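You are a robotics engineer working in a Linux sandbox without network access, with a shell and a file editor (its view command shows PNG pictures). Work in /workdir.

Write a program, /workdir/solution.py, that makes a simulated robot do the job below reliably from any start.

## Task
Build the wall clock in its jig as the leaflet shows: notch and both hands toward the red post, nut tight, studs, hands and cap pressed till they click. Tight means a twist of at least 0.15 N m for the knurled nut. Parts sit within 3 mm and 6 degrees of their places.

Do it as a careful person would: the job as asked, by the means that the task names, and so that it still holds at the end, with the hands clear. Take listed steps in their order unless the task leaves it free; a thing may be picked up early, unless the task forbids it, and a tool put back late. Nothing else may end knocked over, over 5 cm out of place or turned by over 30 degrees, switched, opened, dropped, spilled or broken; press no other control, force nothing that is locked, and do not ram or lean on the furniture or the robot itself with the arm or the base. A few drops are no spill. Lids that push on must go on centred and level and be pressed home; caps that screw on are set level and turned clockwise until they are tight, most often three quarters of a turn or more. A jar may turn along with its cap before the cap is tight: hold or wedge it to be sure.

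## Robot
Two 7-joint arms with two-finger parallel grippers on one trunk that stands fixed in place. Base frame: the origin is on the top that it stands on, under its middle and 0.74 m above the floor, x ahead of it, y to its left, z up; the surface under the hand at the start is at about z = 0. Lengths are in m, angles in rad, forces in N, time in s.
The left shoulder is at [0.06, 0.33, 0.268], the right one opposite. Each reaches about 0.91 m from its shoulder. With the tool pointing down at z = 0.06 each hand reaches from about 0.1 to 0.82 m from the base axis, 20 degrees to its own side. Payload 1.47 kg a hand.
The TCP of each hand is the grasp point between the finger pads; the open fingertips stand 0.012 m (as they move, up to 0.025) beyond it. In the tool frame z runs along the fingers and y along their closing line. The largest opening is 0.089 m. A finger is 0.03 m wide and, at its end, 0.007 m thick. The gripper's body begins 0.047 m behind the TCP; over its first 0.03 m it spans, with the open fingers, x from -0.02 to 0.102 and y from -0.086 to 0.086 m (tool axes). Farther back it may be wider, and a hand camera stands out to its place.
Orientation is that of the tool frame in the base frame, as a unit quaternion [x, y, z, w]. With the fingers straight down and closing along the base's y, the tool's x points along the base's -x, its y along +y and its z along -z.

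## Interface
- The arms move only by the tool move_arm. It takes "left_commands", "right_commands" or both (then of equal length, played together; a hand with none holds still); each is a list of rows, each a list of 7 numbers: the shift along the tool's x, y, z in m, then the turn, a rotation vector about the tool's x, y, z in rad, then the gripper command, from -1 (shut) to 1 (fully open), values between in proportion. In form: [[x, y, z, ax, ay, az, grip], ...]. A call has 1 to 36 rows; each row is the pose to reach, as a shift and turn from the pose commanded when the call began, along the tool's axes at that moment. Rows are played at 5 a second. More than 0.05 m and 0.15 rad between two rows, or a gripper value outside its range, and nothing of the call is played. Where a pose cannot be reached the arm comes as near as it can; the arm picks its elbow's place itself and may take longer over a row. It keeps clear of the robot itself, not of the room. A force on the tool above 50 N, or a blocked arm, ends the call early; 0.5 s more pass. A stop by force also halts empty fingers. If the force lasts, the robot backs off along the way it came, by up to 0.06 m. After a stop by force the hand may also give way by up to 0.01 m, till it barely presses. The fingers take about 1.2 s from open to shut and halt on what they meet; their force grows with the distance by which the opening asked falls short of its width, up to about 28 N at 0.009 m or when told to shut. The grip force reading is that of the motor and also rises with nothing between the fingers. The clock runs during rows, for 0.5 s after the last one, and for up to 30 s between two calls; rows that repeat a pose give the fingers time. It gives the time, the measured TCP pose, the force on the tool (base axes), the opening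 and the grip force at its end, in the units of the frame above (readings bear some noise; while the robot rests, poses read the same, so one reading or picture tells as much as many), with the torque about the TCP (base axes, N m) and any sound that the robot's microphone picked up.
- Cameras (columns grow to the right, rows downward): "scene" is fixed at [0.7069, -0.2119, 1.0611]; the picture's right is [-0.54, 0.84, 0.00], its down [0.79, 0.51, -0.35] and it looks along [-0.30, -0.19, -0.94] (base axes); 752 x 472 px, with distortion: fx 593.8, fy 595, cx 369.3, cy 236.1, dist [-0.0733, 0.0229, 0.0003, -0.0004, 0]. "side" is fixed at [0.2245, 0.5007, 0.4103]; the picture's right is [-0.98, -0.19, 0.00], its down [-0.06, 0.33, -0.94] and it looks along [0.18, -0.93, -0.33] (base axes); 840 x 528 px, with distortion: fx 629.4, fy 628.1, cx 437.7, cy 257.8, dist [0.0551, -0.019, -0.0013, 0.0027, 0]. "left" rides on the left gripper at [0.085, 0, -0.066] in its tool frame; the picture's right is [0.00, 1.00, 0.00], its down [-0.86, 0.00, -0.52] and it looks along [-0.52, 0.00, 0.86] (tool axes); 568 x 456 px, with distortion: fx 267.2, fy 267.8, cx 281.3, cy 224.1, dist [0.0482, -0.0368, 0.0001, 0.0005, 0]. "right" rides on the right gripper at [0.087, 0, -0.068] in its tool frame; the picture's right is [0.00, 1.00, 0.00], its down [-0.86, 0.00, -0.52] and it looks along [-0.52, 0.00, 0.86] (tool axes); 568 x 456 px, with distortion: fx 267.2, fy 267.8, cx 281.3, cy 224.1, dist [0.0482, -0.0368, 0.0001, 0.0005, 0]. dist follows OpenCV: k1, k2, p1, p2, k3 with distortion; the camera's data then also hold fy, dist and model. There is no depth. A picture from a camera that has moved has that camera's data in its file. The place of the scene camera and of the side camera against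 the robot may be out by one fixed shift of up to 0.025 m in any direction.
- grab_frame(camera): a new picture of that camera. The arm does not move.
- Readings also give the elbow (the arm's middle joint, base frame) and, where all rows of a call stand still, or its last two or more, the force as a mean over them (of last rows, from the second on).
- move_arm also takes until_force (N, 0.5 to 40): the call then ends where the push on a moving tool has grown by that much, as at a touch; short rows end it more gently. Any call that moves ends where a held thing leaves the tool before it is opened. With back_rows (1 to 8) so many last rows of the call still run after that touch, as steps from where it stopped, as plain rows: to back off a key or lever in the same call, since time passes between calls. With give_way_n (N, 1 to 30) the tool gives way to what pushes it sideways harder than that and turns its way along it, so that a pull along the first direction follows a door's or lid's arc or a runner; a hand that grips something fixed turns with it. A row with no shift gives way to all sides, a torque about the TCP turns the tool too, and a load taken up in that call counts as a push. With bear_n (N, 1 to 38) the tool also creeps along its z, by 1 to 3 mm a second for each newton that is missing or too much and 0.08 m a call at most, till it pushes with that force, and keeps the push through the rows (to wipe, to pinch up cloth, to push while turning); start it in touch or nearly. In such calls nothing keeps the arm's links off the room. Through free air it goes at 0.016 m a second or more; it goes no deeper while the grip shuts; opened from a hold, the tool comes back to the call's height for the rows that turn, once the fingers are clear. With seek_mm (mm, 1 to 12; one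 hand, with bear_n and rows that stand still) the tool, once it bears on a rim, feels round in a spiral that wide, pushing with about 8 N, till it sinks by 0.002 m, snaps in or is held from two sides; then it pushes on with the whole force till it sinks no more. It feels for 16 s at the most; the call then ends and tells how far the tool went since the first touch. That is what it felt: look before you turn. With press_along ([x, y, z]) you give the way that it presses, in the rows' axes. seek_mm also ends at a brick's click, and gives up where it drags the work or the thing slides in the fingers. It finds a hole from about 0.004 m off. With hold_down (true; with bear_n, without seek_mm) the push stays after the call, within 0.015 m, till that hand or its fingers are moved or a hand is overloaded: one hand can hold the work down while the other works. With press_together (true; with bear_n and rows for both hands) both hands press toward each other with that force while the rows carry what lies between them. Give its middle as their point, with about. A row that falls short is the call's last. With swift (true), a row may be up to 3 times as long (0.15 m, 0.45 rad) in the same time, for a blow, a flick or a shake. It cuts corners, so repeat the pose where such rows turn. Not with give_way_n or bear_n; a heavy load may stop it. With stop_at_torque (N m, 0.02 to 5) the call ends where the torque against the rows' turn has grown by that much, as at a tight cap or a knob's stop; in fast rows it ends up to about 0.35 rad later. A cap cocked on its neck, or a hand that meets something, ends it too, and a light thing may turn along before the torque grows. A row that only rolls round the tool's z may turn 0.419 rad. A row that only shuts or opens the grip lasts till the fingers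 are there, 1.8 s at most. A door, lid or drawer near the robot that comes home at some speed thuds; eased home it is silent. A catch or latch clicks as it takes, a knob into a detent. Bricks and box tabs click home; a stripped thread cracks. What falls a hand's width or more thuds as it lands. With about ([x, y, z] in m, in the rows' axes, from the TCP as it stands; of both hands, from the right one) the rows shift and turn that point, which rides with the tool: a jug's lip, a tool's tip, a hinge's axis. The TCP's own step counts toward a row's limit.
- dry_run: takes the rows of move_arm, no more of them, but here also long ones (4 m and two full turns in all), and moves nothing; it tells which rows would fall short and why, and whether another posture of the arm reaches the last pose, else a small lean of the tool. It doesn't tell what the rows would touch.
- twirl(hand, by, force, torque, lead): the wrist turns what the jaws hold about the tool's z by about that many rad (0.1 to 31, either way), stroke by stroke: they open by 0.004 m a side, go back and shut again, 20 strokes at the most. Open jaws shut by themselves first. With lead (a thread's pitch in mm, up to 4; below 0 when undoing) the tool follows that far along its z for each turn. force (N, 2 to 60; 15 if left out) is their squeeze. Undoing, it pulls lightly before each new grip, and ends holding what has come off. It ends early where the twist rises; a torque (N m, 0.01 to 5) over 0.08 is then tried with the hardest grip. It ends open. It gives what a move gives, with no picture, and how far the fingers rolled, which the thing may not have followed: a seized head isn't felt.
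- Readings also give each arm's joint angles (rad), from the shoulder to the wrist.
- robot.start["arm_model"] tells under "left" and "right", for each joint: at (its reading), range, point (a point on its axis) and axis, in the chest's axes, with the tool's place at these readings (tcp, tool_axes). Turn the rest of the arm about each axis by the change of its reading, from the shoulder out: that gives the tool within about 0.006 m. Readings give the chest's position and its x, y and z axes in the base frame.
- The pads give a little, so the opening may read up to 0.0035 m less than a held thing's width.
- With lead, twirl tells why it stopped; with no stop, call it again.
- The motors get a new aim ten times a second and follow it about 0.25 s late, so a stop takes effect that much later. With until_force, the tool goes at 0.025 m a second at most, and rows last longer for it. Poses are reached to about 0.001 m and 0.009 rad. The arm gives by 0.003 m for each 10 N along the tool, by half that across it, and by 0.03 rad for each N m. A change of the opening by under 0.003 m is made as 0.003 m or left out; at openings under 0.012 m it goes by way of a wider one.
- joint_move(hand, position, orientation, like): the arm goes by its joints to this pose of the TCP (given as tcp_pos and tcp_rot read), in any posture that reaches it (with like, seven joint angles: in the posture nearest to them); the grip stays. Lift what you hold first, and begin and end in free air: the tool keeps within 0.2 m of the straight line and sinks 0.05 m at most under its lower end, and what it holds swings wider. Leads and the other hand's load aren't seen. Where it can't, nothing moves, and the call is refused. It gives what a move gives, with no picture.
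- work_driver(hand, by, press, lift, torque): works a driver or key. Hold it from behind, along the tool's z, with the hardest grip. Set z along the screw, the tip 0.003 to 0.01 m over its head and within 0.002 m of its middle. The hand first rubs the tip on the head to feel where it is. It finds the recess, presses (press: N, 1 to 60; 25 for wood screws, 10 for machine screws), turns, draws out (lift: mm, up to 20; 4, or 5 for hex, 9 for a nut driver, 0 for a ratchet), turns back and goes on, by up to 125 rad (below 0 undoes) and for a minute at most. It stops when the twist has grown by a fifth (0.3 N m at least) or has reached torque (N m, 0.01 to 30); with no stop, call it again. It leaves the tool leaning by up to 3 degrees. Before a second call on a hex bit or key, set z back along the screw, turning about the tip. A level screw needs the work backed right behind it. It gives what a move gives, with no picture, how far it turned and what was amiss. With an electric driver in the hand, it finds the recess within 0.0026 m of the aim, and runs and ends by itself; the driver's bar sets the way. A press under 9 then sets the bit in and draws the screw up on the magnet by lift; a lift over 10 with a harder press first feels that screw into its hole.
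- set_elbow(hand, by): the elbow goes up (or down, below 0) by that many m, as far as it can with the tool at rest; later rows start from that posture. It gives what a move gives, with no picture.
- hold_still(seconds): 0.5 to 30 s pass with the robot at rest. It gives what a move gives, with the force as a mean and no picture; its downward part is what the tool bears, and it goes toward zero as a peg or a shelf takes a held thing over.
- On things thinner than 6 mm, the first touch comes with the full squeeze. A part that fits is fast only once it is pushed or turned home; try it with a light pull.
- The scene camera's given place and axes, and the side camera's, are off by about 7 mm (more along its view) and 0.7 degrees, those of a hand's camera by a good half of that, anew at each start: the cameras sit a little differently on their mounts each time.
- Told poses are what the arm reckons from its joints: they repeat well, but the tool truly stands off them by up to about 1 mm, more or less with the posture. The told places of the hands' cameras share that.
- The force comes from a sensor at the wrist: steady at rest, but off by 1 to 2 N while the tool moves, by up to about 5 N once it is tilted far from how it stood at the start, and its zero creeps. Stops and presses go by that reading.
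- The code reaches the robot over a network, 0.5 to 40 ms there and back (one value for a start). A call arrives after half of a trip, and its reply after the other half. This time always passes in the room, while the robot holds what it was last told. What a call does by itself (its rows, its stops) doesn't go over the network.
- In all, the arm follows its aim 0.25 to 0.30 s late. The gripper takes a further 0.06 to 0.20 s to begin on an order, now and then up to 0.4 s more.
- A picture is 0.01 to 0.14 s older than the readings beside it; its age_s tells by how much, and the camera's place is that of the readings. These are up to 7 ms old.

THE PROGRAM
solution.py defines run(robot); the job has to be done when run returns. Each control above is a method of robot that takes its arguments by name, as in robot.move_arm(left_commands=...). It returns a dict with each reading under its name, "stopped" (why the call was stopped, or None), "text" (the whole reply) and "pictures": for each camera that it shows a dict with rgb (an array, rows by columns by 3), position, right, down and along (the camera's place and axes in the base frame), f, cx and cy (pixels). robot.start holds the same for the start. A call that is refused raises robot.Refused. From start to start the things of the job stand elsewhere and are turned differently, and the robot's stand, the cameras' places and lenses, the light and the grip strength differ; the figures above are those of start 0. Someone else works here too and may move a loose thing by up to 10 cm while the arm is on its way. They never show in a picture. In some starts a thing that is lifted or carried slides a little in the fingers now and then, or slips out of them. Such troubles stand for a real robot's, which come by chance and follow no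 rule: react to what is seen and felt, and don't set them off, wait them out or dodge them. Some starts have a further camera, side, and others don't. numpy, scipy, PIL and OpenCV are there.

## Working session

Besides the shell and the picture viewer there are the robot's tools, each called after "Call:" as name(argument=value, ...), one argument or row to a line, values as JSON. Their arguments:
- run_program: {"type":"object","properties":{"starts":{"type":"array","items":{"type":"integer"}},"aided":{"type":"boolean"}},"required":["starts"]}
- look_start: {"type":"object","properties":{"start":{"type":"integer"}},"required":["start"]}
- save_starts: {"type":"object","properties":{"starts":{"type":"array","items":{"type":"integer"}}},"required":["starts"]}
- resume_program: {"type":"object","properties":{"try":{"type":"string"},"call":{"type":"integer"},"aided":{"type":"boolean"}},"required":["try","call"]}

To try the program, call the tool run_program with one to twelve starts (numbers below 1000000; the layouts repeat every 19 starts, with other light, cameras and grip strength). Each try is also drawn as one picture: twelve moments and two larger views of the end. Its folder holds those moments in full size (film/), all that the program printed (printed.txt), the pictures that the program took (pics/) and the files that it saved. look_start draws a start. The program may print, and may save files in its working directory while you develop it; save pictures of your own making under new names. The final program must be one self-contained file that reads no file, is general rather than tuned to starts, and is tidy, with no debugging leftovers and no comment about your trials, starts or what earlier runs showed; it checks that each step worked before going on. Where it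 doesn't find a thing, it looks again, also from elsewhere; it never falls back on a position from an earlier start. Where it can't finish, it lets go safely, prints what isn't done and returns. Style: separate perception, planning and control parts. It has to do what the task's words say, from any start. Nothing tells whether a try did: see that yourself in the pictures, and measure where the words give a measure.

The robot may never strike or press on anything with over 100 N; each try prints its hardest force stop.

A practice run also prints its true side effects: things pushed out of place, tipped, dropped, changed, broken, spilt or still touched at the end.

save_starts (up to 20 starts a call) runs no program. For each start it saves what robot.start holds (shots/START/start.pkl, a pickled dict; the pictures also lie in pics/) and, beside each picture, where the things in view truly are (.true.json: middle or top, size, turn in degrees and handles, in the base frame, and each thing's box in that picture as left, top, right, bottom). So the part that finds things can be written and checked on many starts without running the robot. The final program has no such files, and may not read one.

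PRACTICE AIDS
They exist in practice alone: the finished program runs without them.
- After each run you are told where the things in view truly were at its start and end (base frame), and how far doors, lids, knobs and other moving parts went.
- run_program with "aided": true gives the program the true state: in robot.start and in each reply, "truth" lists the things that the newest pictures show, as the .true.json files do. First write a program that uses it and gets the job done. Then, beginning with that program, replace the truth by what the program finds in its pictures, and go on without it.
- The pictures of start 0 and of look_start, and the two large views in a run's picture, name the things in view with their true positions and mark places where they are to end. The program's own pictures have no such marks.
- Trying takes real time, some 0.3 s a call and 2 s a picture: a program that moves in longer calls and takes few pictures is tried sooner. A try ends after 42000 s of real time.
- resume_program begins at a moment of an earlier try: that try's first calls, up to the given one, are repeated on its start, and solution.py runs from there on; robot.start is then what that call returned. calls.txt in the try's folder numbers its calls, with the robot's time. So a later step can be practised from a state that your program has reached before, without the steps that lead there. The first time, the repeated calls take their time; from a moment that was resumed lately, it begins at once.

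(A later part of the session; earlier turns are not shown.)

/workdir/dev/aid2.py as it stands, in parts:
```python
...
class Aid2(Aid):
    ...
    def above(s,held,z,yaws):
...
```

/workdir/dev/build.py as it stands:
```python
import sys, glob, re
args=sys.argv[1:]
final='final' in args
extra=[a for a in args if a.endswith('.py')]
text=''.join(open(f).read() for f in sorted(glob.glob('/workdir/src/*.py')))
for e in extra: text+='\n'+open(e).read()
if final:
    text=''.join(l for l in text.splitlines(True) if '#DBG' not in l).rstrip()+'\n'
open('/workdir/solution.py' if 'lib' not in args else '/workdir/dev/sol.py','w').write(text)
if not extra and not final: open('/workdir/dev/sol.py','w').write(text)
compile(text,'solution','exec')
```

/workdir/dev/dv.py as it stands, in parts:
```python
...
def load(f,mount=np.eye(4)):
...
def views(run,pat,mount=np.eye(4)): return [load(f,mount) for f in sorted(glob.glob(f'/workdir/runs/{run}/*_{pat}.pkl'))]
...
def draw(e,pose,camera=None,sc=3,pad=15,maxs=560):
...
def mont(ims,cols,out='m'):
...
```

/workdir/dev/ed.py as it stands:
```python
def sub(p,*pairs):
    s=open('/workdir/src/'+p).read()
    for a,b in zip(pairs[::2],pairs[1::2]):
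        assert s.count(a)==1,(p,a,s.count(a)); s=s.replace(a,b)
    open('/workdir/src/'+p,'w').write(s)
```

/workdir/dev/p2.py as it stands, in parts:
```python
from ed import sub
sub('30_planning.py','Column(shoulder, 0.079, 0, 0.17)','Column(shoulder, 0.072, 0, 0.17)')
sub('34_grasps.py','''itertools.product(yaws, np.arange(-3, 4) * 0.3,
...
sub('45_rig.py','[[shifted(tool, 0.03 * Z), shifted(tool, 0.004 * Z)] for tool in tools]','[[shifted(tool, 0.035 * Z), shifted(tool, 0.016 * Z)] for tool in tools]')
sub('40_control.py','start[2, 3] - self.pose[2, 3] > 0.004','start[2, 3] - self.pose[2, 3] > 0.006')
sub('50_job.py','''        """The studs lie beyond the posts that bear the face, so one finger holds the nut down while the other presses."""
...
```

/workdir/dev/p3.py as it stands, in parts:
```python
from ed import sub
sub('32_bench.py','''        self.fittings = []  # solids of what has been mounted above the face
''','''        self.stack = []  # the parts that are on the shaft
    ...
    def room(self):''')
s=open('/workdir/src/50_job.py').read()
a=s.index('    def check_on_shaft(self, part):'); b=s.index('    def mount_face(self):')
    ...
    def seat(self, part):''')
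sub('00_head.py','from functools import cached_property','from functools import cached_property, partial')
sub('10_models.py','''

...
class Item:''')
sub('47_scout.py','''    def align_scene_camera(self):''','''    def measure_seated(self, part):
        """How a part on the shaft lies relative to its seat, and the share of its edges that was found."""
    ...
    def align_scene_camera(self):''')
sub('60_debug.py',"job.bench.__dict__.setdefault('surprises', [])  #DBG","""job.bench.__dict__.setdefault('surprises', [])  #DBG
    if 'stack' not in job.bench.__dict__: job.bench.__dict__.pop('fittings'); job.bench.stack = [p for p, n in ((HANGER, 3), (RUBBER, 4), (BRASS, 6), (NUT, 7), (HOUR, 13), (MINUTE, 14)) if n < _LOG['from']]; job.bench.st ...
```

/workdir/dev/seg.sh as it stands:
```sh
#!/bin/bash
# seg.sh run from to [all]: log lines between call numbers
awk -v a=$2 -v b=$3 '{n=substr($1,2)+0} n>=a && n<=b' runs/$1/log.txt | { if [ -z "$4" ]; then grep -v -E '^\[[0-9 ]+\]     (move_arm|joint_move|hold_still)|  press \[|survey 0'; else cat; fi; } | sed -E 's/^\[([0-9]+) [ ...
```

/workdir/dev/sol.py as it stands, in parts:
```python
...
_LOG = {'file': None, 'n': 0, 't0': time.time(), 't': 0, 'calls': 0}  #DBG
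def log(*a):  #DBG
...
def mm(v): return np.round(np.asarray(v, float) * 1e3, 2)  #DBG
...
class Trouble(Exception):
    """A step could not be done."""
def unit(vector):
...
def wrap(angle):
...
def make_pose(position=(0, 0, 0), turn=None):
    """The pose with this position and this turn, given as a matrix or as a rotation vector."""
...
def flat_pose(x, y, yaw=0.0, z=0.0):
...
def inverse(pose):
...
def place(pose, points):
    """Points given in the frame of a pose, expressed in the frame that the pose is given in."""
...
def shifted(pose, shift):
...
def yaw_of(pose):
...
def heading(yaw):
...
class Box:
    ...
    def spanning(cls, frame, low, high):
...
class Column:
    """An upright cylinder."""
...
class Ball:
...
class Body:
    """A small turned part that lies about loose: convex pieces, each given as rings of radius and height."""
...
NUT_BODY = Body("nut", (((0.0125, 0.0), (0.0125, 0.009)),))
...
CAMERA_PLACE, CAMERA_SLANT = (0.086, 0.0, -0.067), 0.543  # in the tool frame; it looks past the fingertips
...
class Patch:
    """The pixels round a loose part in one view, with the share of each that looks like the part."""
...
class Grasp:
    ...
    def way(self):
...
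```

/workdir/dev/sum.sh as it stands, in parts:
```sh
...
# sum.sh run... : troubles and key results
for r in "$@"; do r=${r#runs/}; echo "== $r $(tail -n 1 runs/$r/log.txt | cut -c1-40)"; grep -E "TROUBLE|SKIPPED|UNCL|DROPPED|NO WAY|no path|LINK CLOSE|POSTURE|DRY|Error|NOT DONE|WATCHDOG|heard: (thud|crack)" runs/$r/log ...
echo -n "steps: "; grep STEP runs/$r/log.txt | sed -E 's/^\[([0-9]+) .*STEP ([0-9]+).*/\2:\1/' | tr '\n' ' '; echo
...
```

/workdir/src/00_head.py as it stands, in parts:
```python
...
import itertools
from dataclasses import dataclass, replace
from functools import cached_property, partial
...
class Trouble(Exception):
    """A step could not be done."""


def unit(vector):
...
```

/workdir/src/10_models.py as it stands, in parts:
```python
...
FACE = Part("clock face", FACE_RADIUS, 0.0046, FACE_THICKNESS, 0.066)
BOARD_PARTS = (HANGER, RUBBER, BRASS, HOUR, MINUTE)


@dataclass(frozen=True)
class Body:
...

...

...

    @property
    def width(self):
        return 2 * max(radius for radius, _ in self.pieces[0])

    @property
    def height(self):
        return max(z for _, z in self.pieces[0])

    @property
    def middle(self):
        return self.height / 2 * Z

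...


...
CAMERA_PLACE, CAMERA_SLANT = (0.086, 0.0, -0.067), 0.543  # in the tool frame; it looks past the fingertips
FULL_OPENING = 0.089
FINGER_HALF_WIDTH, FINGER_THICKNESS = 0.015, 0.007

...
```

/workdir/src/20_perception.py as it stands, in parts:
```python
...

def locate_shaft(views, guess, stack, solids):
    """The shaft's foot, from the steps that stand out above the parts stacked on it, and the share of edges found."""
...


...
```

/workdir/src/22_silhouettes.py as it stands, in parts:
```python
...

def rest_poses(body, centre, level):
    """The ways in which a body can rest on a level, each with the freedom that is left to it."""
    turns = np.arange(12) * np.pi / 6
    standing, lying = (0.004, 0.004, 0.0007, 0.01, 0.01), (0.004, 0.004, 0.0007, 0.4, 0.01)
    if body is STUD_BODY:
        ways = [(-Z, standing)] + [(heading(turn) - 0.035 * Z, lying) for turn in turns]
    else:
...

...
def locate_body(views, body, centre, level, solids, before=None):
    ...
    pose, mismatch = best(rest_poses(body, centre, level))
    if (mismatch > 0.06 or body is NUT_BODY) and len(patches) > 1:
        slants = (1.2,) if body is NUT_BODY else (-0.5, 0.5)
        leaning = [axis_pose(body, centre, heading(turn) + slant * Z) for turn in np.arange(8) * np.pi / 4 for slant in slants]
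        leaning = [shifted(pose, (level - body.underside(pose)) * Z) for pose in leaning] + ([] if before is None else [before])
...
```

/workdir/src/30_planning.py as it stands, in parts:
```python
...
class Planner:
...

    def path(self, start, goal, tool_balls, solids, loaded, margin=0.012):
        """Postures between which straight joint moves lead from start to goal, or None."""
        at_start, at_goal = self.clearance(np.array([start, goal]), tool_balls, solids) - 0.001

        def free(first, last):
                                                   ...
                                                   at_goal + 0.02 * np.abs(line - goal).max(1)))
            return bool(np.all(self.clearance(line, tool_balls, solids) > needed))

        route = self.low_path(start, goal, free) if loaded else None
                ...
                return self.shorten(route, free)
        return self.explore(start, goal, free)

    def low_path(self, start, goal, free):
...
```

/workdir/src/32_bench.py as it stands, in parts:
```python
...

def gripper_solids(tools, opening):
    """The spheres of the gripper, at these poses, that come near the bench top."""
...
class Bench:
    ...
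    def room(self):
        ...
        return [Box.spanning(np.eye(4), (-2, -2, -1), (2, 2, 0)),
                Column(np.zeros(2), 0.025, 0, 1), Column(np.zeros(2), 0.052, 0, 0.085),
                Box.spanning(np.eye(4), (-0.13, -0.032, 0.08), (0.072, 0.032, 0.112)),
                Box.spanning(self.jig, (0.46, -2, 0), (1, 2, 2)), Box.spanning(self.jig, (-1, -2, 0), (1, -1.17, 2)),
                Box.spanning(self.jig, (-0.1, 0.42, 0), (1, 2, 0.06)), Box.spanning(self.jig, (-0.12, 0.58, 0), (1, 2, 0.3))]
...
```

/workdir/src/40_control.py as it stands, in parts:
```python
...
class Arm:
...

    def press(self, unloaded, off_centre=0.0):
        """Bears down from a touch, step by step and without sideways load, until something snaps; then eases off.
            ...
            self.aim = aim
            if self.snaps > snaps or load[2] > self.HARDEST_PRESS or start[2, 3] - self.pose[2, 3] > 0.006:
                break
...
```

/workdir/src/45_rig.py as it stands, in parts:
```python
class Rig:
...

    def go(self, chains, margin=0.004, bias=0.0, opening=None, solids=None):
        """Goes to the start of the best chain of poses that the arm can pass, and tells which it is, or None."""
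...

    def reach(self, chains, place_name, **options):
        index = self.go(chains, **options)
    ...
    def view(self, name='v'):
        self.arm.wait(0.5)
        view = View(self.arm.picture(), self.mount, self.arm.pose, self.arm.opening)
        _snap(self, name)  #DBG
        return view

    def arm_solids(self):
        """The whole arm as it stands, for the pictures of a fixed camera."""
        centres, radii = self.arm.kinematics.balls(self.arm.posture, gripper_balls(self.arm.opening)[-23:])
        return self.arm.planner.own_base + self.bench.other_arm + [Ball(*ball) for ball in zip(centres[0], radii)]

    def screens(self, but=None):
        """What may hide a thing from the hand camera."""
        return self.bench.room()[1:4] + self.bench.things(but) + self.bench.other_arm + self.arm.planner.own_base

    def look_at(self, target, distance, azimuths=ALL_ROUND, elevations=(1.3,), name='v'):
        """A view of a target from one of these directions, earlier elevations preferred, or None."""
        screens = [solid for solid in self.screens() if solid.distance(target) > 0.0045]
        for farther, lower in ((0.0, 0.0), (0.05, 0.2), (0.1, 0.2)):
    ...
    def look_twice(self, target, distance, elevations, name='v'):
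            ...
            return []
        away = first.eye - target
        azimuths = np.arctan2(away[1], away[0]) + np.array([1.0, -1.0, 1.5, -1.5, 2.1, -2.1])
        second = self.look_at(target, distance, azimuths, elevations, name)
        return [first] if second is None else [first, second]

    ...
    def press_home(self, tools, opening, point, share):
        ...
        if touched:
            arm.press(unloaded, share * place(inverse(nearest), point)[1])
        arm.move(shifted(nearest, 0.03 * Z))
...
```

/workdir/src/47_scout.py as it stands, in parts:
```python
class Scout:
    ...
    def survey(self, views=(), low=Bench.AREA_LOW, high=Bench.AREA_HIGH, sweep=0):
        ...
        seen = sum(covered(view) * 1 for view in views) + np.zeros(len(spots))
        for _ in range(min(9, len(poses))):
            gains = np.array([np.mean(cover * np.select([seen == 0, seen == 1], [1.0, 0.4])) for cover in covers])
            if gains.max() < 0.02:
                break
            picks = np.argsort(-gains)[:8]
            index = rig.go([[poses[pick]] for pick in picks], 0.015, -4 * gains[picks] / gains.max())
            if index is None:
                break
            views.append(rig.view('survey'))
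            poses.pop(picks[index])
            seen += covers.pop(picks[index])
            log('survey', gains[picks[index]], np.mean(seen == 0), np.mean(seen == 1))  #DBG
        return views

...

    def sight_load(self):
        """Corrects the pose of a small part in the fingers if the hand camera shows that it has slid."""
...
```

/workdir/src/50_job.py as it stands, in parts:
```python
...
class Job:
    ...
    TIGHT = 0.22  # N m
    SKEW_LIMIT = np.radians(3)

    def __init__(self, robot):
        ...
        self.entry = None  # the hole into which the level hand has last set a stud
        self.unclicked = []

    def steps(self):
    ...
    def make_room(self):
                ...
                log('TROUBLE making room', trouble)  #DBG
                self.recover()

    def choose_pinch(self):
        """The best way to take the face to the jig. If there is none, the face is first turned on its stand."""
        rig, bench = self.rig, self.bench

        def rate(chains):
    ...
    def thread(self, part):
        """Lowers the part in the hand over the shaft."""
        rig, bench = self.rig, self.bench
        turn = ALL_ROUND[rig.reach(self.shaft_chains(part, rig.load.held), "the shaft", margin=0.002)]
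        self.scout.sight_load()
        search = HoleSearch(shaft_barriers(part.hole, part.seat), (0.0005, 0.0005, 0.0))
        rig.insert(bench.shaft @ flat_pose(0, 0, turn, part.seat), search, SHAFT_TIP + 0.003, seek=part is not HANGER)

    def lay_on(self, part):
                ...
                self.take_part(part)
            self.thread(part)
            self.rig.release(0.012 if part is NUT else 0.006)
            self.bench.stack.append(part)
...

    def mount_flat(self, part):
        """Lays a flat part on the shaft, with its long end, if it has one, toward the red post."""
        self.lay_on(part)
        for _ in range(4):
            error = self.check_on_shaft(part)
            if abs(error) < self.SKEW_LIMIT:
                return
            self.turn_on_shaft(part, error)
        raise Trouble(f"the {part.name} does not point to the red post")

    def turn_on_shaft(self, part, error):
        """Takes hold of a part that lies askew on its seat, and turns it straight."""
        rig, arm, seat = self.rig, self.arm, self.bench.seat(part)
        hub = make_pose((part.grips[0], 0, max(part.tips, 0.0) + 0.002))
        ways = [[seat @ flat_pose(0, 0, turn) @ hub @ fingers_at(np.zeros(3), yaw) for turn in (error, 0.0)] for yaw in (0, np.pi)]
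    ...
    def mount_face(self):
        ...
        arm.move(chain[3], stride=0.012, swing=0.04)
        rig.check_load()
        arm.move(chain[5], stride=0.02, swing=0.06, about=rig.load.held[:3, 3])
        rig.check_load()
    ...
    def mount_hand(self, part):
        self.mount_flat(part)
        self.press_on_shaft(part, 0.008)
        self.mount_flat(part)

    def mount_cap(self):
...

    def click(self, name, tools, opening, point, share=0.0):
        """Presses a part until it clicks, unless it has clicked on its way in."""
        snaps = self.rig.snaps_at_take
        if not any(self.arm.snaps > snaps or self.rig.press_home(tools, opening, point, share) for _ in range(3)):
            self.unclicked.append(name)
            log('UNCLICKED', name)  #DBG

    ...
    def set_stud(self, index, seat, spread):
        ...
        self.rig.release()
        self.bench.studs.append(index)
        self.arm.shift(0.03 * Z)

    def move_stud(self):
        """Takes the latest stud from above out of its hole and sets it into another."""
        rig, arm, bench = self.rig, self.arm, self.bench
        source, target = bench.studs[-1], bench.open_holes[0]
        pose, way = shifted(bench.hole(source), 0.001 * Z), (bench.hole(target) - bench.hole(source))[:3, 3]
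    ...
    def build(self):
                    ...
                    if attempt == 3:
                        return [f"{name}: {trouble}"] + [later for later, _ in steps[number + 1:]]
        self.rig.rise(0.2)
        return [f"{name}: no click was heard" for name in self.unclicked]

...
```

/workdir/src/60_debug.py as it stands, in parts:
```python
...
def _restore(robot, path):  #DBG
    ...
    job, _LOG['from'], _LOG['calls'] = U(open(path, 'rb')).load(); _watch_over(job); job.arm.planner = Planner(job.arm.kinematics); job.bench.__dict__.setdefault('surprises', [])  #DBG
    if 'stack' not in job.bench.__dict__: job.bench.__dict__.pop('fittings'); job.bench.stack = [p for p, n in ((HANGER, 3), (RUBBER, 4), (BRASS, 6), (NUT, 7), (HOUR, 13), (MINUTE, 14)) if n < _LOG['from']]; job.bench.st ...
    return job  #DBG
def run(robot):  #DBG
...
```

```bash
cd /workdir/dev && cat > p4.py <<'E'
from ed import sub
sub('32_bench.py',
"""                Column(np.zeros(2), 0.025, 0, 1), Column(np.zeros(2), 0.052, 0, 0.085),
""","""                Box.spanning(make_pose(0.11 * Z, -POLE_LEAN * Y), (-0.024, -0.024, 0), (0.024, 0.024, 1)),
                Column(np.zeros(2), 0.052, 0, 0.085),
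""",
"""                Box.spanning(self.jig, (0.46, -2, 0), (1, 2, 2)), Box""","""                Box.spanning(np.eye(4), (-0.5, -0.15, 0.7), (-0.03, 0.15, 2)),
                Box.spanning(self.jig, (0.46, -2, 0), (1, 2, 2)), Box""")
sub('10_models.py',
"FULL_OPENING = 0.089\n","POLE_LEAN = 0.255  # of the pole on the robot's trunk, backward\nFULL_OPENING = 0.089\n")
sub('30_planning.py',
"""    def path(self, start, goal, tool_balls, solids, loaded, margin=0.012):
        \"\"\"Postures between which straight joint moves lead from start to goal, or None.\"\"\"
""","""    def path(self, start, goal, tool_balls, solids, loaded, roam, margin=0.012):
        \"\"\"Postures between which straight joint moves lead from start to goal, or None. `roam` allows for detours.\"\"\"
        ceiling = max(self.kinematics.forward([start, goal])[:, 2, 3].max() + 0.1, 0.55)
""",
"""            return bool(np.all(self.clearance(line, tool_balls, solids) > needed))
""","""            return (self.kinematics.forward(line[::3])[:, 2, 3].max() < ceiling
                    and bool(np.all(self.clearance(line, tool_balls, solids) > needed)))
""",
"        return self.explore(start, goal, free)\n","        return self.explore(start, goal, free) if roam else None\n")
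s=open('/workdir/src/45_rig.py').read()
a=s.index("    def go(self, chains"); b=s.index("    def reach(self, chains")
s=s[:a]+'''    def travel(self, posture, pose, roam):
        """Goes through free air to a pose, in this posture, and tells whether it got there."""
        arm = self.arm
        for _ in range(2):
            route = arm.planner.path(arm.posture, posture, self.balls(), self.bench.obstacles(), bool(self.load), roam)
            if route is None:
                log('no path', roam)  #DBG
                return False
            arrived = arm.follow(route, pose)
            self.check_load()
            if arm.reply["stopped"]:
                self.bench.surprises.append(Ball(arm.pose[:3, 3] + 0.05 * unit((pose - arm.pose)[:3, 3]), 0.03))
                raise Trouble("the arm ran into something")
            if arrived:
                return True
        return False

    def go(self, chains, margin=0.004, bias=0.0, opening=None, solids=None, roam=True):
        """Goes to the start of the best chain of poses that the arm can pass, and tells which it is, or None.

        It makes a detour only if it can't get to any of the best in a plain way."""
        costs, postures = self.rate(chains, margin, opening, solids)
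        best = list(np.argsort(costs + bias)[:min(4, np.isfinite(costs).sum())])
        for roaming, index in list(itertools.product({False, roam}, best)):
            if index in best and self.travel(postures[index][0], chains[index][0], roaming):
                if len(chains[index]) == 1 or self.arm.can_pass(chains[index][1:]):
                    return index
                best.remove(index)
        log('NO WAY', len(chains), np.isfinite(costs).sum())  #DBG
        return None

'''+s[b:]
s=s.replace("itertools.product({False, roam}, best)","itertools.product(sorted({False, roam}), best)")
open('/workdir/src/45_rig.py','w').write(s)
sub('47_scout.py',
"""        for _ in range(min(9, len(poses))):
""","""        for _ in range(10):
""",
"""            if gains.max() < 0.02:
                break
            picks = np.argsort(-gains)[:8]
            index = rig.go([[poses[pick]] for pick in picks], 0.015, -4 * gains[picks] / gains.max())
            if index is None:
                break
            views.append(rig.view('survey'))
            poses.pop(picks[index])
            seen += covers.pop(picks[index])
            log('survey', gains[picks[index]], np.mean(seen == 0), np.mean(seen == 1))  #DBG
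""","""            if gains.max(initial=0) < 0.02:
                break
            picks = np.argsort(-gains)[:8]
            index = rig.go([[poses[pick]] for pick in picks], 0.015, -4 * gains[picks] / gains.max(), roam=False)
            if index is not None:
                views.append(rig.view('survey'))
                seen += covers[picks[index]]
                log('survey', gains[picks[index]], np.mean(seen == 0), np.mean(seen == 1))  #DBG
            for pick in sorted(picks if index is None else picks[[index]], reverse=True):
                del poses[pick], covers[pick]
""")
sub('20_perception.py',
"def locate_shaft(views","""def stud_outline():
    radius = STUD_BODY.width / 2
    return Outline(0.001).circle((0, 0), radius - 0.0006, STUD_BODY.height - 0.0005).column((0, 0), radius, 0.002, 0.008)


def locate_shaft(views""")
E
python3 p4.py && python3 build.py lib && cat > t42.py <<'E'
from dv import *
ims=[]
for f in sorted(glob.glob('/workdir/runs/0[23]*/*_held.pkl')):
    d=pickle.load(open(f,'rb'))
    if not d.get('load') or d['load'][0] not in('hour hand','minute hand') or not d['truth']: continue
    v=load(f,d['mount']); part=HOUR if d['load'][0]=='hour hand' else MINUTE; P=d['tool']@d['load'][1]
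    t=[t for t in d['truth'] if t['name']==sol._NAMES[part.name][0]]
    fits=[fit_outline([v],part_outline(part),P@flat_pose(0,0,a),(),(0.002,0.0005,0.001,0.01,0.03,0.03),3,margin=0.0) for a in np.radians(np.arange(-16,17,4))]
    pose,s=max(fits,key=lambda f:f[1])
    print(f[14:],part.name,'fit %.1f %.2f'%(np.degrees(yaw_of(inverse(P)@pose)),s),'truth',t and round(np.degrees(wrap(np.radians(t[0]['yaw']+90)-yaw_of(P))),1),'cam side',round(float(P[:3,0]@d['tool'][:3,0])),np.round([x[1] for x in fits],2))
for run in ('032_start2','032_start15','031_start3','031_start17','029_start15'):
  out=[]
  for f in sorted(glob.glob(f'/workdir/runs/{run}/*_station.pkl')+glob.glob(f'/workdir/runs/{run}/*_pressed.pkl')):
    d=pickle.load(open(f,'rb')); v=load(f,d['mount']); b=Bench(d['jig']); b.shaft=d['shaft']; b.dial=shifted(b.face_seat,.006*Z)
    for i in range(4):
        H=shifted(b.hole(i),.0005*Z)
        if not v.sees(H[None,:3,3],[],0.008)[0] or np.linalg.norm(v.eye-H[:3,3])>.2: continue
        t=min((t for t in d['truth'] if t['name']=='hour stud'),key=lambda t:np.linalg.norm(t['centre']-H[:3,3]),default=None)
        there=t is not None and np.linalg.norm(t['centre']-H[:3,3])<.008
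        pose,s=fit_outline([v],stud_outline(),H,(),(0.0005,0.0005,0.001,1e-6,1e-6,1e-6),2,reaches=(2.5,1.5,1.5))
        out.append('%s%.2f'%(('T%d:'%t['tilt']) if there else 'e',s))
        if len(ims)<12 and s and (there or len(ims)%3==0) and run in('032_start2','029_start15') and np.random.rand()<.4: ims.append(draw(sol._LOG['edges'][0][0],pose,sc=4))
  print(run,*out)
mont(ims,6,'out')
E
python3 t42.py
```

```text
023_start0/0611_held.pkl hour hand fit -0.0 0.79 truth 0.5 cam side -1 [0.38 0.39 0.31 0.79 0.79 0.79 0.77 0.36 0.45]
023_start0/0627_held.pkl hour hand fit -0.1 0.87 truth 0.1 cam side -1 [0.62 0.56 0.46 0.87 0.87 0.87 0.51 0.54 0.64]
023_start0/0666_held.pkl minute hand fit 0.5 0.87 truth 0.9 cam side -1 [0.44 0.41 0.31 0.87 0.86 0.86 0.32 0.4  0.51]
023_start0/0683_held.pkl minute hand fit 0.4 0.91 truth 0.8 cam side -1 [0.62 0.59 0.5  0.42 0.9  0.91 0.47 0.6  0.71]
027_start0/0288_held.pkl hour hand fit -0.7 0.85 truth -0.3 cam side -1 [0.46 0.46 0.42 0.85 0.85 0.85 0.39 0.42 0.53]
029_start15/1430_held.pkl hour hand fit 1.3 0.68 truth 0.1 cam side 1 [0.41 0.39 0.33 0.4  0.67 0.68 0.44 0.37 0.27]
029_start15/1493_held.pkl minute hand fit 4.9 0.83 truth 4.7 cam side 1 [0.41 0.38 0.41 0.41 0.37 0.83 0.52 0.32 0.43]
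029_start17/1811_held.pkl hour hand fit 0.0 0.92 truth -0.1 cam side -1 [0.77 0.62 0.64 0.92 0.92 0.9  0.63 0.64 0.66]
029_start3/1683_held.pkl hour hand fit -0.7 0.68 truth -1.1 cam side -1 [0.39 0.43 0.36 0.64 0.68 0.5  0.44 0.38 0.52]
029_start3/1725_held.pkl minute hand fit -1.3 0.73 truth -1.0 cam side -1 [0.45 0.44 0.37 0.68 0.73 0.39 0.37 0.41 0.46]
031_start17/0702_held.pkl hour hand fit 0.7 0.90 truth -0.0 cam side 1 [0.54 0.56 0.49 0.58 0.89 0.9  0.55 0.52 0.52]
031_start17/0744_held.pkl minute hand fit 0.6 0.89 truth 1.0 cam side 1 [0.45 0.49 0.46 0.5  0.89 0.89 0.47 0.53 0.49]
031_start3/0780_held.pkl hour hand fit -0.7 0.84 truth -1.0 cam side 1 [0.43 0.42 0.4  0.84 0.83 0.44 0.43 0.42 0.43]
031_start3/0811_held.pkl minute hand fit -0.8 0.80 truth -1.0 cam side 1 [0.38 0.39 0.36 0.72 0.8  0.32 0.38 0.4  0.41]
032_start15/0800_held.pkl hour hand fit 5.2 0.84 truth 5.0 cam side 1 [0.5  0.51 0.46 0.47 0.37 0.84 0.83 0.49 0.48]
032_start15/0876_held.pkl minute hand fit 0.3 0.87 truth -0.2 cam side 1 [0.43 0.38 0.36 0.46 0.87 0.35 0.49 0.46 0.44]
032_start2/0784_held.pkl hour hand fit 0.2 0.89 truth 0.0 cam side 1 [0.44 0.45 0.41 0.89 0.88 0.89 0.4  0.48 0.42]
032_start2/1001_held.pkl minute hand fit 0.3 0.92 truth 0.0 cam side 1 [0.41 0.41 0.36 0.47 0.92 0.39 0.4  0.43 0.43]
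032_start2 e0.21 T0:0.40 T0:0.61 e0.30 e0.69 T0:0.65 T0:0.63 e0.33 T0:0.39 T0:0.49 e0.57 T0:0.61 T0:0.63 T0:0.96 T0:0.68 T0:0.61 T0:0.56 T0:0.65
032_start15 e0.28 T0:0.67 e0.23 T0:0.56 e0.25 e0.14 T0:0.58 e0.19 T0:0.51 T0:0.67 T0:0.47 T0:0.54 e0.23 T0:0.63 T0:0.65 T0:0.51
031_start3 e0.23 T0:0.54 e0.25 T0:0.51 e0.58 e0.18 e0.30 T0:0.54 T0:0.68 T0:0.56 e0.18 T0:0.30 T0:0.46 T0:0.67 T0:0.56 T0:0.53 T0:0.53 T0:0.77
031_start17 T0:0.75 e0.16 T0:0.60 e0.33 e0.32 e0.28 T0:0.54 e0.23 T0:0.65 T0:0.58 e0.25 T0:0.49 T0:0.53 e0.23 T0:0.63 T0:0.82 T0:0.67
029_start15 e0.21 T0:0.49 e0.25 T0:0.51 e0.30 T0:0.47 e0.23 T0:0.65 T0:0.54 T39:0.58 e0.09 e0.42 T5:0.39 e0.47 T6:0.44 e0.14
```

View /workdir/view/out.png

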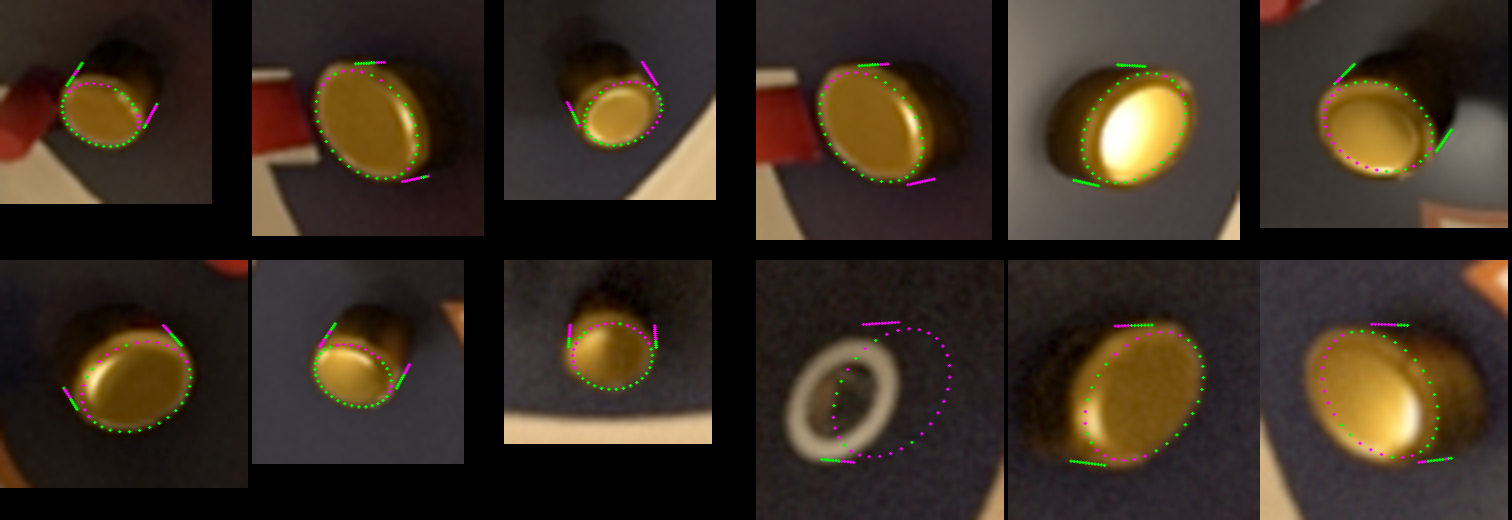

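```bash
cd /workdir/dev && cat > t42.py <<'E'
from dv import *
HEAD=Body('stud',STUD_BODY.pieces[:1])
for run in ('032_start2','032_start15','031_start3','031_start17','029_start15','029_start3'):
  out=[]
  for f in sorted(glob.glob(f'/workdir/runs/{run}/*_station.pkl')+glob.glob(f'/workdir/runs/{run}/*_pressed.pkl')+glob.glob(f'/workdir/runs/{run}/*_shaft.pkl')[-4:]):
    d=pickle.load(open(f,'rb')); v=load(f,d['mount']); b=Bench(d['jig']); b.shaft=d['shaft']; b.dial=shifted(b.face_seat,.006*Z)
    for i in range(4):
        H=shifted(b.hole(i),.0005*Z)
        if not v.sees(H[None,:3,3],[],0.008)[0] or np.linalg.norm(v.eye-H[:3,3])>.2: continue
        t=min((t for t in d['truth'] if t['name']=='hour stud'),key=lambda t:np.linalg.norm(t['centre']-H[:3,3]),default=None)
        there=t is not None and np.linalg.norm(t['centre']-H[:3,3])<.008
        p=Patch(v,HEAD,place(H,HEAD.middle),[])
        if not p.usable: continue
        pose,m=fit_body([p],HEAD,H,(.0003,.0003,.0005,.02,.02))
        out.append('%s%.2f/%.1f'%(('T%d:'%t['tilt']) if there else 'e',m,mm(np.linalg.norm((pose-H)[:3,3]))))
  print(run,*out)
E
python3 t42.py
```

```text
032_start2 e0.20/2.4 T0:0.03/0.4 T0:0.17/1.0 e0.35/2.4 T0:0.06/0.5 T0:0.04/1.4 e0.25/2.6 T0:0.02/0.7 T0:0.02/1.4 e0.03/0.7 T0:0.07/1.4 T0:0.06/2.0 T0:0.01/1.1 T0:0.07/0.7 T0:0.03/1.2 T0:0.05/1.9 T0:0.01/0.5 T0:0.02/1.4 T0:0.01/0.7 T0:0.01/2.1 T0:0.01/1.7 T0:0.01/1.8 T0:0.01/1.4 T0:0.02/2.8 T0:0.29/1.3
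032_start15 e0.23/3.1 T0:0.07/1.8 e0.25/3.4 T0:0.05/0.8 e0.25/4.5 e0.24/3.4 T0:0.06/2.2 e0.23/3.3 T0:0.05/1.5 T0:0.01/1.1 T0:0.01/0.7 T0:0.08/2.3 e0.25/3.4 T0:0.05/1.0 T0:0.05/0.4 T0:0.03/1.4 T0:0.02/0.4 T0:0.01/1.4 T0:0.01/0.6 T0:0.03/1.4 T0:0.03/2.3 T0:0.01/0.1 T0:0.05/2.5 T0:0.01/0.3
031_start3 e0.95/2.4 e0.76/2.7 e0.54/1.5 e0.18/2.0 e0.25/4.0 T0:0.07/1.6 e0.25/2.1 T0:0.05/2.2 e0.63/4.6 e0.37/1.7 e0.23/4.2 T0:0.02/2.2 T0:0.04/3.1 T0:0.01/0.4 e0.51/2.0 T0:0.04/1.4 T0:0.05/0.7 T0:0.27/1.5 T0:0.03/1.1 T0:0.12/1.3 T0:0.08/0.7 T0:0.05/1.7 T0:0.01/0.3 T0:0.07/1.7 T0:0.02/2.2
031_start17 e0.30/2.5 e0.27/2.5 T0:0.02/1.7 e0.23/4.0 T0:0.04/0.8 e0.65/6.0 e0.40/2.6 e0.29/3.2 T0:0.07/1.7 e0.33/3.4 T0:0.03/1.9 T0:0.02/0.7 e0.40/1.8 T0:0.01/0.6 T0:0.05/1.5 e0.33/3.2 T0:0.05/0.6 T0:0.23/0.8 T0:0.04/1.6 T0:0.01/0.9 T0:0.01/2.0
029_start15 e0.24/3.0 T0:0.06/1.2 e0.27/3.5 T0:0.05/1.3 e0.24/3.3 T0:0.07/2.4 e0.28/3.2 T0:0.03/0.6 T0:0.02/2.0 T39:0.07/2.8 e0.31/3.8 e0.21/6.1 T5:0.13/4.5 e0.07/4.5 T6:0.08/3.0 e0.66/4.5
029_start3 e0.25/1.1 T0:0.05/2.0 T0:0.06/1.7 e0.25/3.3 T0:0.04/1.7 e0.30/3.2 e0.38/1.9
```

```bash
cd /workdir && W=150 bash dev/seg.sh 029_start15 1222 1262 | tail -16; python3 - <<'E'
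import sys; sys.path.insert(0,'/workdir/dev')
from dv import *
import collections
c=collections.Counter()
for k in range(19):
    for t in tr.truth(k).get('hour stud',[]): c[t['tilt']]+=1
print(c)
E
```

```text
1230 UNCLICKED the stud at 9 o'clock
1232 TRUTH hour stud tool [ 0. -0.9 -1. ] jig [0. 0.9 1. ] yaw -136 tilt 0 0 [0.067, 0.083]
1232 STEP 11 hour stud 3
1238 inspect stud 2 [-0.13 0.7 1.52] [-0.354 0.933 -0.047] 0.090
1238 TRUTH hour stud tool [-0.2 -0.1 1. ] jig [-0.2 -0.3 -1. ] yaw -48 tilt 50 93 [-0.004, 0.017]
1246 relocate [ 0.39 -0.8 -1.8 ] [1.064 0.472 1.339] 0.133
1246 TRUTH hour stud tool [ 1.2 0. -0.8] jig [-0.5 -1.1 0.8] yaw -36 tilt 50 92 [-0.004, 0.017]
1248 take: touched True short -0.48
1251 held [-16.22 0.21 21.36] 12.0
1255 TRUTH hour stud tool [ 1.1 0.1 -1.5] jig [-0.5 -0.9 1.5] yaw 114 tilt 52 92 [0.054, 0.075]
1261 dial [-0.94 0.99 71.58] [-0.078 0.110 -0.108] 0.947
1261 TRUTH hour stud tool [ 1.1 -0. -0.6] jig [-0.6 -0.4 1.1] yaw -74 tilt 40 0 [0.086, 0.108]
Counter({92: 74, 180: 2})
```

```bash
cd /workdir/dev && cat > p5.py <<'E'
from ed import sub
sub('22_silhouettes.py',
"""    if (mismatch > 0.06 or body is NUT_BODY) and len(patches) > 1:
        slants = (1.2,) if body is NUT_BODY else (-0.5, 0.5)
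""","""    if body is STUD_BODY and len(patches) > 1:
        propped = best(rest_poses(body, centre, level, propped=True))
        _LOG['propped'] = (mismatch, propped[1])  #DBG
        if propped[1] < 0.75 * mismatch - 0.005:
            pose, mismatch = propped
    if (mismatch > 0.06 or body is NUT_BODY) and len(patches) > 1:
        slants = (1.2,) if body is NUT_BODY else (-0.5, 0.5)
""",
'''def rest_poses(body, centre, level):
    """The ways in which a body can rest on a level, each with the freedom that is left to it."""
''','''def rest_poses(body, centre, level, propped=False):
    """The ways in which a body can rest on a level, each with the freedom left to it. A stud may be propped on its pin."""
''',
"""    if body is STUD_BODY:
        ways = [(-Z, standing)]""","""    if propped:
        ways = [(heading(turn) + 0.81 * Z, lying) for turn in turns]
    elif body is STUD_BODY:
        ways = [(-Z, standing)]""")
sub('20_perception.py',"""def stud_outline():
    radius = STUD_BODY.width / 2
    return Outline(0.001).circle((0, 0), radius - 0.0006, STUD_BODY.height - 0.0005).column((0, 0), radius, 0.002, 0.008)


""","")
E
python3 p5.py && python3 build.py lib && cat > t43.py <<'E'
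from dv import *
res=[]
for run in ('029_start15','032_start2','032_start15','031_start3','031_start17','029_start5','029_start7','029_start3','029_start17'):
    fs=sorted(glob.glob(f'/workdir/runs/{run}/*_inspect.pkl')); i=0; out=[]
    while i<len(fs)-1:
        if int(fs[i+1].split('/')[-1][:4])-int(fs[i].split('/')[-1][:4])>6: i+=1; continue
        vs=[load(f,pickle.load(open(f,'rb'))['mount']) for f in fs[i:i+2]]; i+=2
        if not vs[0].d['truth']: continue
        aim=vs[0].tool@make_pose(CAMERA_PLACE)
        ts=[t for t in vs[0].d['truth'] if t['name'] in('hour stud','knurled nut','white cap')]
        if not ts: continue
        t=min(ts,key=lambda t:sum(np.linalg.norm(v.project(np.array(t['centre']))-(284,165)) for v in vs))
        if t['name']!='hour stud' or t['centre'][2]>.03: continue
        c=np.array(t['centre']); lv=min((0,.01,.014),key=lambda l:abs(c[2]-.006-l))
        sol._LOG['propped']=None
        pose,m=locate_body(vs,STUD_BODY,c,lv,[])
        out.append('%d>%d(%s)'%(t['tilt'],np.degrees(np.arccos(pose[2,2])),'%.2f %.2f'%sol._LOG['propped'] if sol._LOG['propped'] else ''))
    print(run,*out)
E
time python3 t43.py
```

```text
029_start15 92>91(0.07 0.13) 92>92(0.05 0.08) 92>92(0.06 0.08) 92>91(0.04 0.08) 92>91(0.05 0.05) 92>92(0.03 0.07) 50>51(0.09 0.06) 92>92(0.05 0.08)
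032_start2 92>92(0.12 0.15) 92>92(0.12 0.16) 92>91(0.05 0.05) 92>92(0.02 0.05) 92>92(0.03 0.04) 92>91(0.02 0.06) 92>92(0.03 0.07) 92>92(0.02 0.06)
032_start15 92>91(0.06 0.12) 92>91(0.04 0.13) 92>92(0.05 0.08) 92>92(0.07 0.11) 92>92(0.06 0.10) 92>92(0.06 0.08) 92>91(0.07 0.08)
031_start3 92>91(0.06 0.12) 92>92(0.05 0.08) 92>91() 92>92(0.04 0.08) 92>92(0.05 0.09) 92>91(0.07 0.08) 92>91(0.08 0.07) 92>92(0.09 0.09)
031_start17 92>92(0.03 0.07) 92>91(0.05 0.09) 92>91(0.06 0.12) 92>91(0.04 0.10) 92>92(0.07 0.10) 92>91(0.03 0.10) 92>91(0.03 0.10) 92>91(0.03 0.10)
029_start5 92>93(0.05 0.07) 92>92(0.03 0.08) 92>91(0.04 0.11) 92>93(0.08 0.13) 92>91(0.04 0.10) 92>92(0.02 0.11)
029_start7 92>92(0.05 0.13)
029_start3 92>92(0.06 0.11) 92>92(0.04 0.07) 92>90(0.08 0.11) 92>91(0.08 0.10) 92>92(0.05 0.07) 92>91(0.05 0.08)
029_start17 92>92(0.04 0.08) 92>92(0.06 0.09) 92>92(0.02 0.04) 92>92(0.04 0.07) 92>91(0.06 0.11)
real	1m4.796s
user	1m4.739s
sys	0m0.167s
```

```bash
cd /workdir/dev && cat > p6.py <<'E'
from ed import sub
sub('22_silhouettes.py',"if propped[1] < 0.75 * mismatch - 0.005:","if propped[1] < 0.82 * mismatch:")
s=open('/workdir/src/47_scout.py').read()
a=s.index("    def sight_load(self):")
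s=s[:a]+'''    def sight_held_hand(self):
        """Corrects the turn of a clock hand in the fingers, and tells whether its blade showed clearly."""
        rig, view = self.rig, self.rig.view('held')
        part, expected, spreads = rig.load.thing, rig.load_pose, (0.002, 0.0005, 0.001, 0.01, 0.03, 0.03)
        fits = [fit_outline([view], part_outline(part), expected @ flat_pose(0, 0, turn), (), spreads, 3, margin=0.0)
                for turn in np.radians(np.arange(-15, 16, 3))]
        pose, support = max(fits, key=lambda fit: fit[1])
        log('in hand', part.name, np.degrees(turn_of(inverse(expected) @ pose)), np.round([fit[1] for fit in fits], 2))  #DBG
        _tell(rig, part, expected)  #DBG
        clear = support > max(0.6, min(fit[1] for fit in fits) + 0.15)
        if clear:
            rig.load.held = rig.load.held @ flat_pose(0, 0, yaw_of(inverse(expected) @ pose))
        return clear

    def sees_stud(self, index):
        """Whether a stud stands in this hole; where one view leaves doubt, it looks again from another side."""
        head, pose = Body("head", STUD_BODY.pieces[:1]), shifted(self.bench.hole(index), 0.001 * Z)
        azimuths, seen = ALL_ROUND, False
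        for _ in range(3):
            view = self.rig.look_at(place(pose, head.middle), 0.14, azimuths, (1.1, 1.3), name='stud')
            if view is None:
                break
            patch = Patch(view, head, place(pose, head.middle), [])
            if patch.usable:
                fitted, mismatch = fit_body([patch], head, pose, (0.0003, 0.0003, 0.0005, 0.02, 0.02))
                log('stud', index, mm((fitted - pose)[:3, 3]), mismatch)  #DBG
                _tell(self.rig, STUD_BODY, pose)  #DBG
                if mismatch < 0.15 and np.linalg.norm((fitted - pose)[:3, 3]) < 0.0035:
                    return True
                seen = True
            azimuths = other_sides(view, pose[:3, 3])
        return not seen
'''
open('/workdir/src/47_scout.py','w').write(s)
sub('32_bench.py',"def gripper_solids(tools",'''def other_sides(view, target):
    """Azimuths from which a target looks clearly different than it does in a view."""
    away = view.eye - target
    return np.arctan2(away[1], away[0]) + np.array([1.0, -1.0, 1.5, -1.5, 2.1, -2.1])


def gripper_solids(tools''')
sub('45_rig.py',
"""        away = first.eye - target
        azimuths = np.arctan2(away[1], away[0]) + np.array([1.0, -1.0, 1.5, -1.5, 2.1, -2.1])
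        second = self.look_at(target, distance, azimuths, elevations, name)
""","""        second = self.look_at(target, distance, other_sides(first, target), elevations, name)
""",
"            arm.press(unloaded, share * place(inverse(nearest), point)[1])","            arm.press(unloaded, 0.006, share * place(inverse(nearest), point)[1])")
sub('40_control.py',
"    def press(self, unloaded, off_centre=0.0):","    def press(self, unloaded, depth, off_centre=0.0):",
"start[2, 3] - self.pose[2, 3] > 0.006:","start[2, 3] - self.pose[2, 3] > depth:")
sub('50_job.py',
"    SKEW_LIMIT = np.radians(3)\n","",
"        self.unclicked = []\n","        self.faults = []\n",
"""        self.scout.sight_load()
        search = HoleSearch(shaft_barriers""","""        rig.view('held'); _tell(rig, part, rig.load_pose)  #DBG
        search = HoleSearch(shaft_barriers""",
"""            self.thread(part)
            self.rig.release(""","""            unloaded = self.thread(part)
            if part in (HOUR, MINUTE) and self.aim_hand():
                self.arm.press(unloaded, 0.0035)
            self.rig.release(""",
'''        """Lowers the part in the hand over the shaft."""''','''        """Lowers the part in the hand over the shaft, and gives the wrist's reading from before it touched."""''',
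"""        rig.insert(bench.shaft @ flat_pose(0, 0, turn, part.seat), search, SHAFT_TIP + 0.003, seek=part is not HANGER)
""","""        self.arm.wait(0.5)
        unloaded = self.arm.wrench
        rig.insert(bench.shaft @ flat_pose(0, 0, turn, part.seat), search, SHAFT_TIP + 0.003, seek=part is not HANGER)
        return unloaded

    def aim_hand(self):
        \"\"\"Turns the clock hand in the fingers about the shaft until it is seen to point straight; tells whether it does.\"\"\"
        rig, arm = self.rig, self.arm
        for _ in range(3):
            if not self.scout.sight_held_hand():
                return False
            skew = yaw_of(inverse(self.bench.shaft) @ rig.load_pose)
            if abs(skew) < np.radians(1.5):
                return True
            arm.move(turned(arm.aim, rig.load_pose[:3, 3], -skew * Z), swing=0.04, rest=1)
        return False
""",
'''    def mount_flat(self, part):
        """Lays a flat part on the shaft, with its long end, if it has one, toward the red post."""
        self.lay_on(part)
        for _ in range(4):
            error = self.check_on_shaft(part)
            if abs(error) < self.SKEW_LIMIT:
                return
            self.turn_on_shaft(part, error)
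        raise Trouble(f"the {part.name} does not point to the red post")
''','''    def mount_flat(self, part):
        self.lay_on(part)
        if abs(self.straighten(part, np.radians(2.5))) > SKEW_LIMIT:
            raise Trouble(f"the {part.name} does not point to the red post")

    def straighten(self, part, wanted):
        """Turns a part that lies loose on the shaft toward the red post, and tells by how much it is still off."""
        for _ in range(3):
            error = self.check_on_shaft(part)
            if abs(error) < wanted:
                return error
            self.turn_on_shaft(part, error)
        return self.check_on_shaft(part)
''',
"""        self.mount_flat(part)
        self.press_on_shaft(part, 0.008)
        self.mount_flat(part)
""","""        \"\"\"A hand is pressed home while the fingers keep it straight; if it slides in them, it is pressed from above.\"\"\"
        self.lay_on(part)
        if not self.has_clicked:
            self.straighten(part, np.radians(1.5))
            self.press_on_shaft(part, 0.008)
        if abs(self.check_on_shaft(part)) > SKEW_LIMIT:
            self.faults.append(f"the {part.name} does not point to the red post")
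""",
'''    def click(self, name, tools, opening, point, share=0.0):
        """Presses a part until it clicks, unless it has clicked on its way in."""
        snaps = self.rig.snaps_at_take
        if not any(self.arm.snaps > snaps or self.rig.press_home(tools, opening, point, share) for _ in range(3)):
            self.unclicked.append(name)
''','''    @property
    def has_clicked(self):
        """Whether a click has been heard since the latest part was taken."""
        return self.arm.snaps > self.rig.snaps_at_take

    def click(self, name, tools, opening, point, share=0.0):
        """Presses a part until it clicks, unless it has clicked on its way in."""
        if not any(self.has_clicked or self.rig.press_home(tools, opening, point, share) for _ in range(3)):
            self.faults.append(f"{name} did not click")
''',
"""        self.scout.sight_load()
        ways = list""","""        rig.view('held'); _tell(rig, STUD_BODY, rig.load_pose)  #DBG
        ways = list""",
"""        self.bench.studs.append(index)
        self.arm.shift(0.03 * Z)
""","""        self.bench.studs.append(index)
        self.arm.shift(0.03 * Z)
        if not self.scout.sees_stud(index):
            self.bench.studs.pop()
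            self.rig.dropped = STUD_BODY, seat[:3, 3]
            raise Trouble("a stud did not stay in its hole")
""",
"""        self.scout.sight_load()
        self.set_stud(target""","""        rig.check_load()
        self.set_stud(target""",
"""        return [f"{name}: no click was heard" for name in self.unclicked]""","        return self.faults",
"""                    try:
                        self.recover()
                    except Trouble as second:
                        log('TROUBLE in recover', second)  #DBG
                        pass
""","""                    with suppress(Trouble):
                        self.recover()
""",
"""return [f"{name}: {trouble}"] + [later""","""return self.faults + [f"{name}: {trouble}"] + [later""")
sub('00_head.py',"from dataclasses import","from contextlib import suppress\nfrom dataclasses import",
'''    """A step could not be done."""
''','''    """A step could not be done."""
    def __init__(self, *a): log('RAISED', *a); super().__init__(*a)  #DBG
''')
sub('10_models.py',"BOARD_PARTS = (HANGER, RUBBER, BRASS, HOUR, MINUTE)\n","BOARD_PARTS = (HANGER, RUBBER, BRASS, HOUR, MINUTE)\nSKEW_LIMIT = np.radians(5.5)\n")
sub('60_debug.py',"""    if 'stack' not in job.bench.__dict__: job.bench.__dict__.pop('fittings'); job.bench.stack = [p for p, n in ((HANGER, 3), (RUBBER, 4), (BRASS, 6), (NUT, 7), (HOUR, 13), (MINUTE, 14)) if n < _LOG['from']]; job.bench.studs = [i for i in range(4) if i not in job.open_holes]; job.entry = None  #DBG
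""","    job.__dict__.setdefault('faults', [])  #DBG\n")
E
python3 p6.py && cd .. && sed -i 's/grep -E "TROUBLE|SKIPPED/grep -E "RAISED|SKIPPED/; s/NO WAY|no path|/NO WAY [1-9]|no path True|/' dev/sum.sh && python3 dev/build.py && python3 -m pyflakes solution.py 2>/dev/null | head
```

```text
(no output)
```

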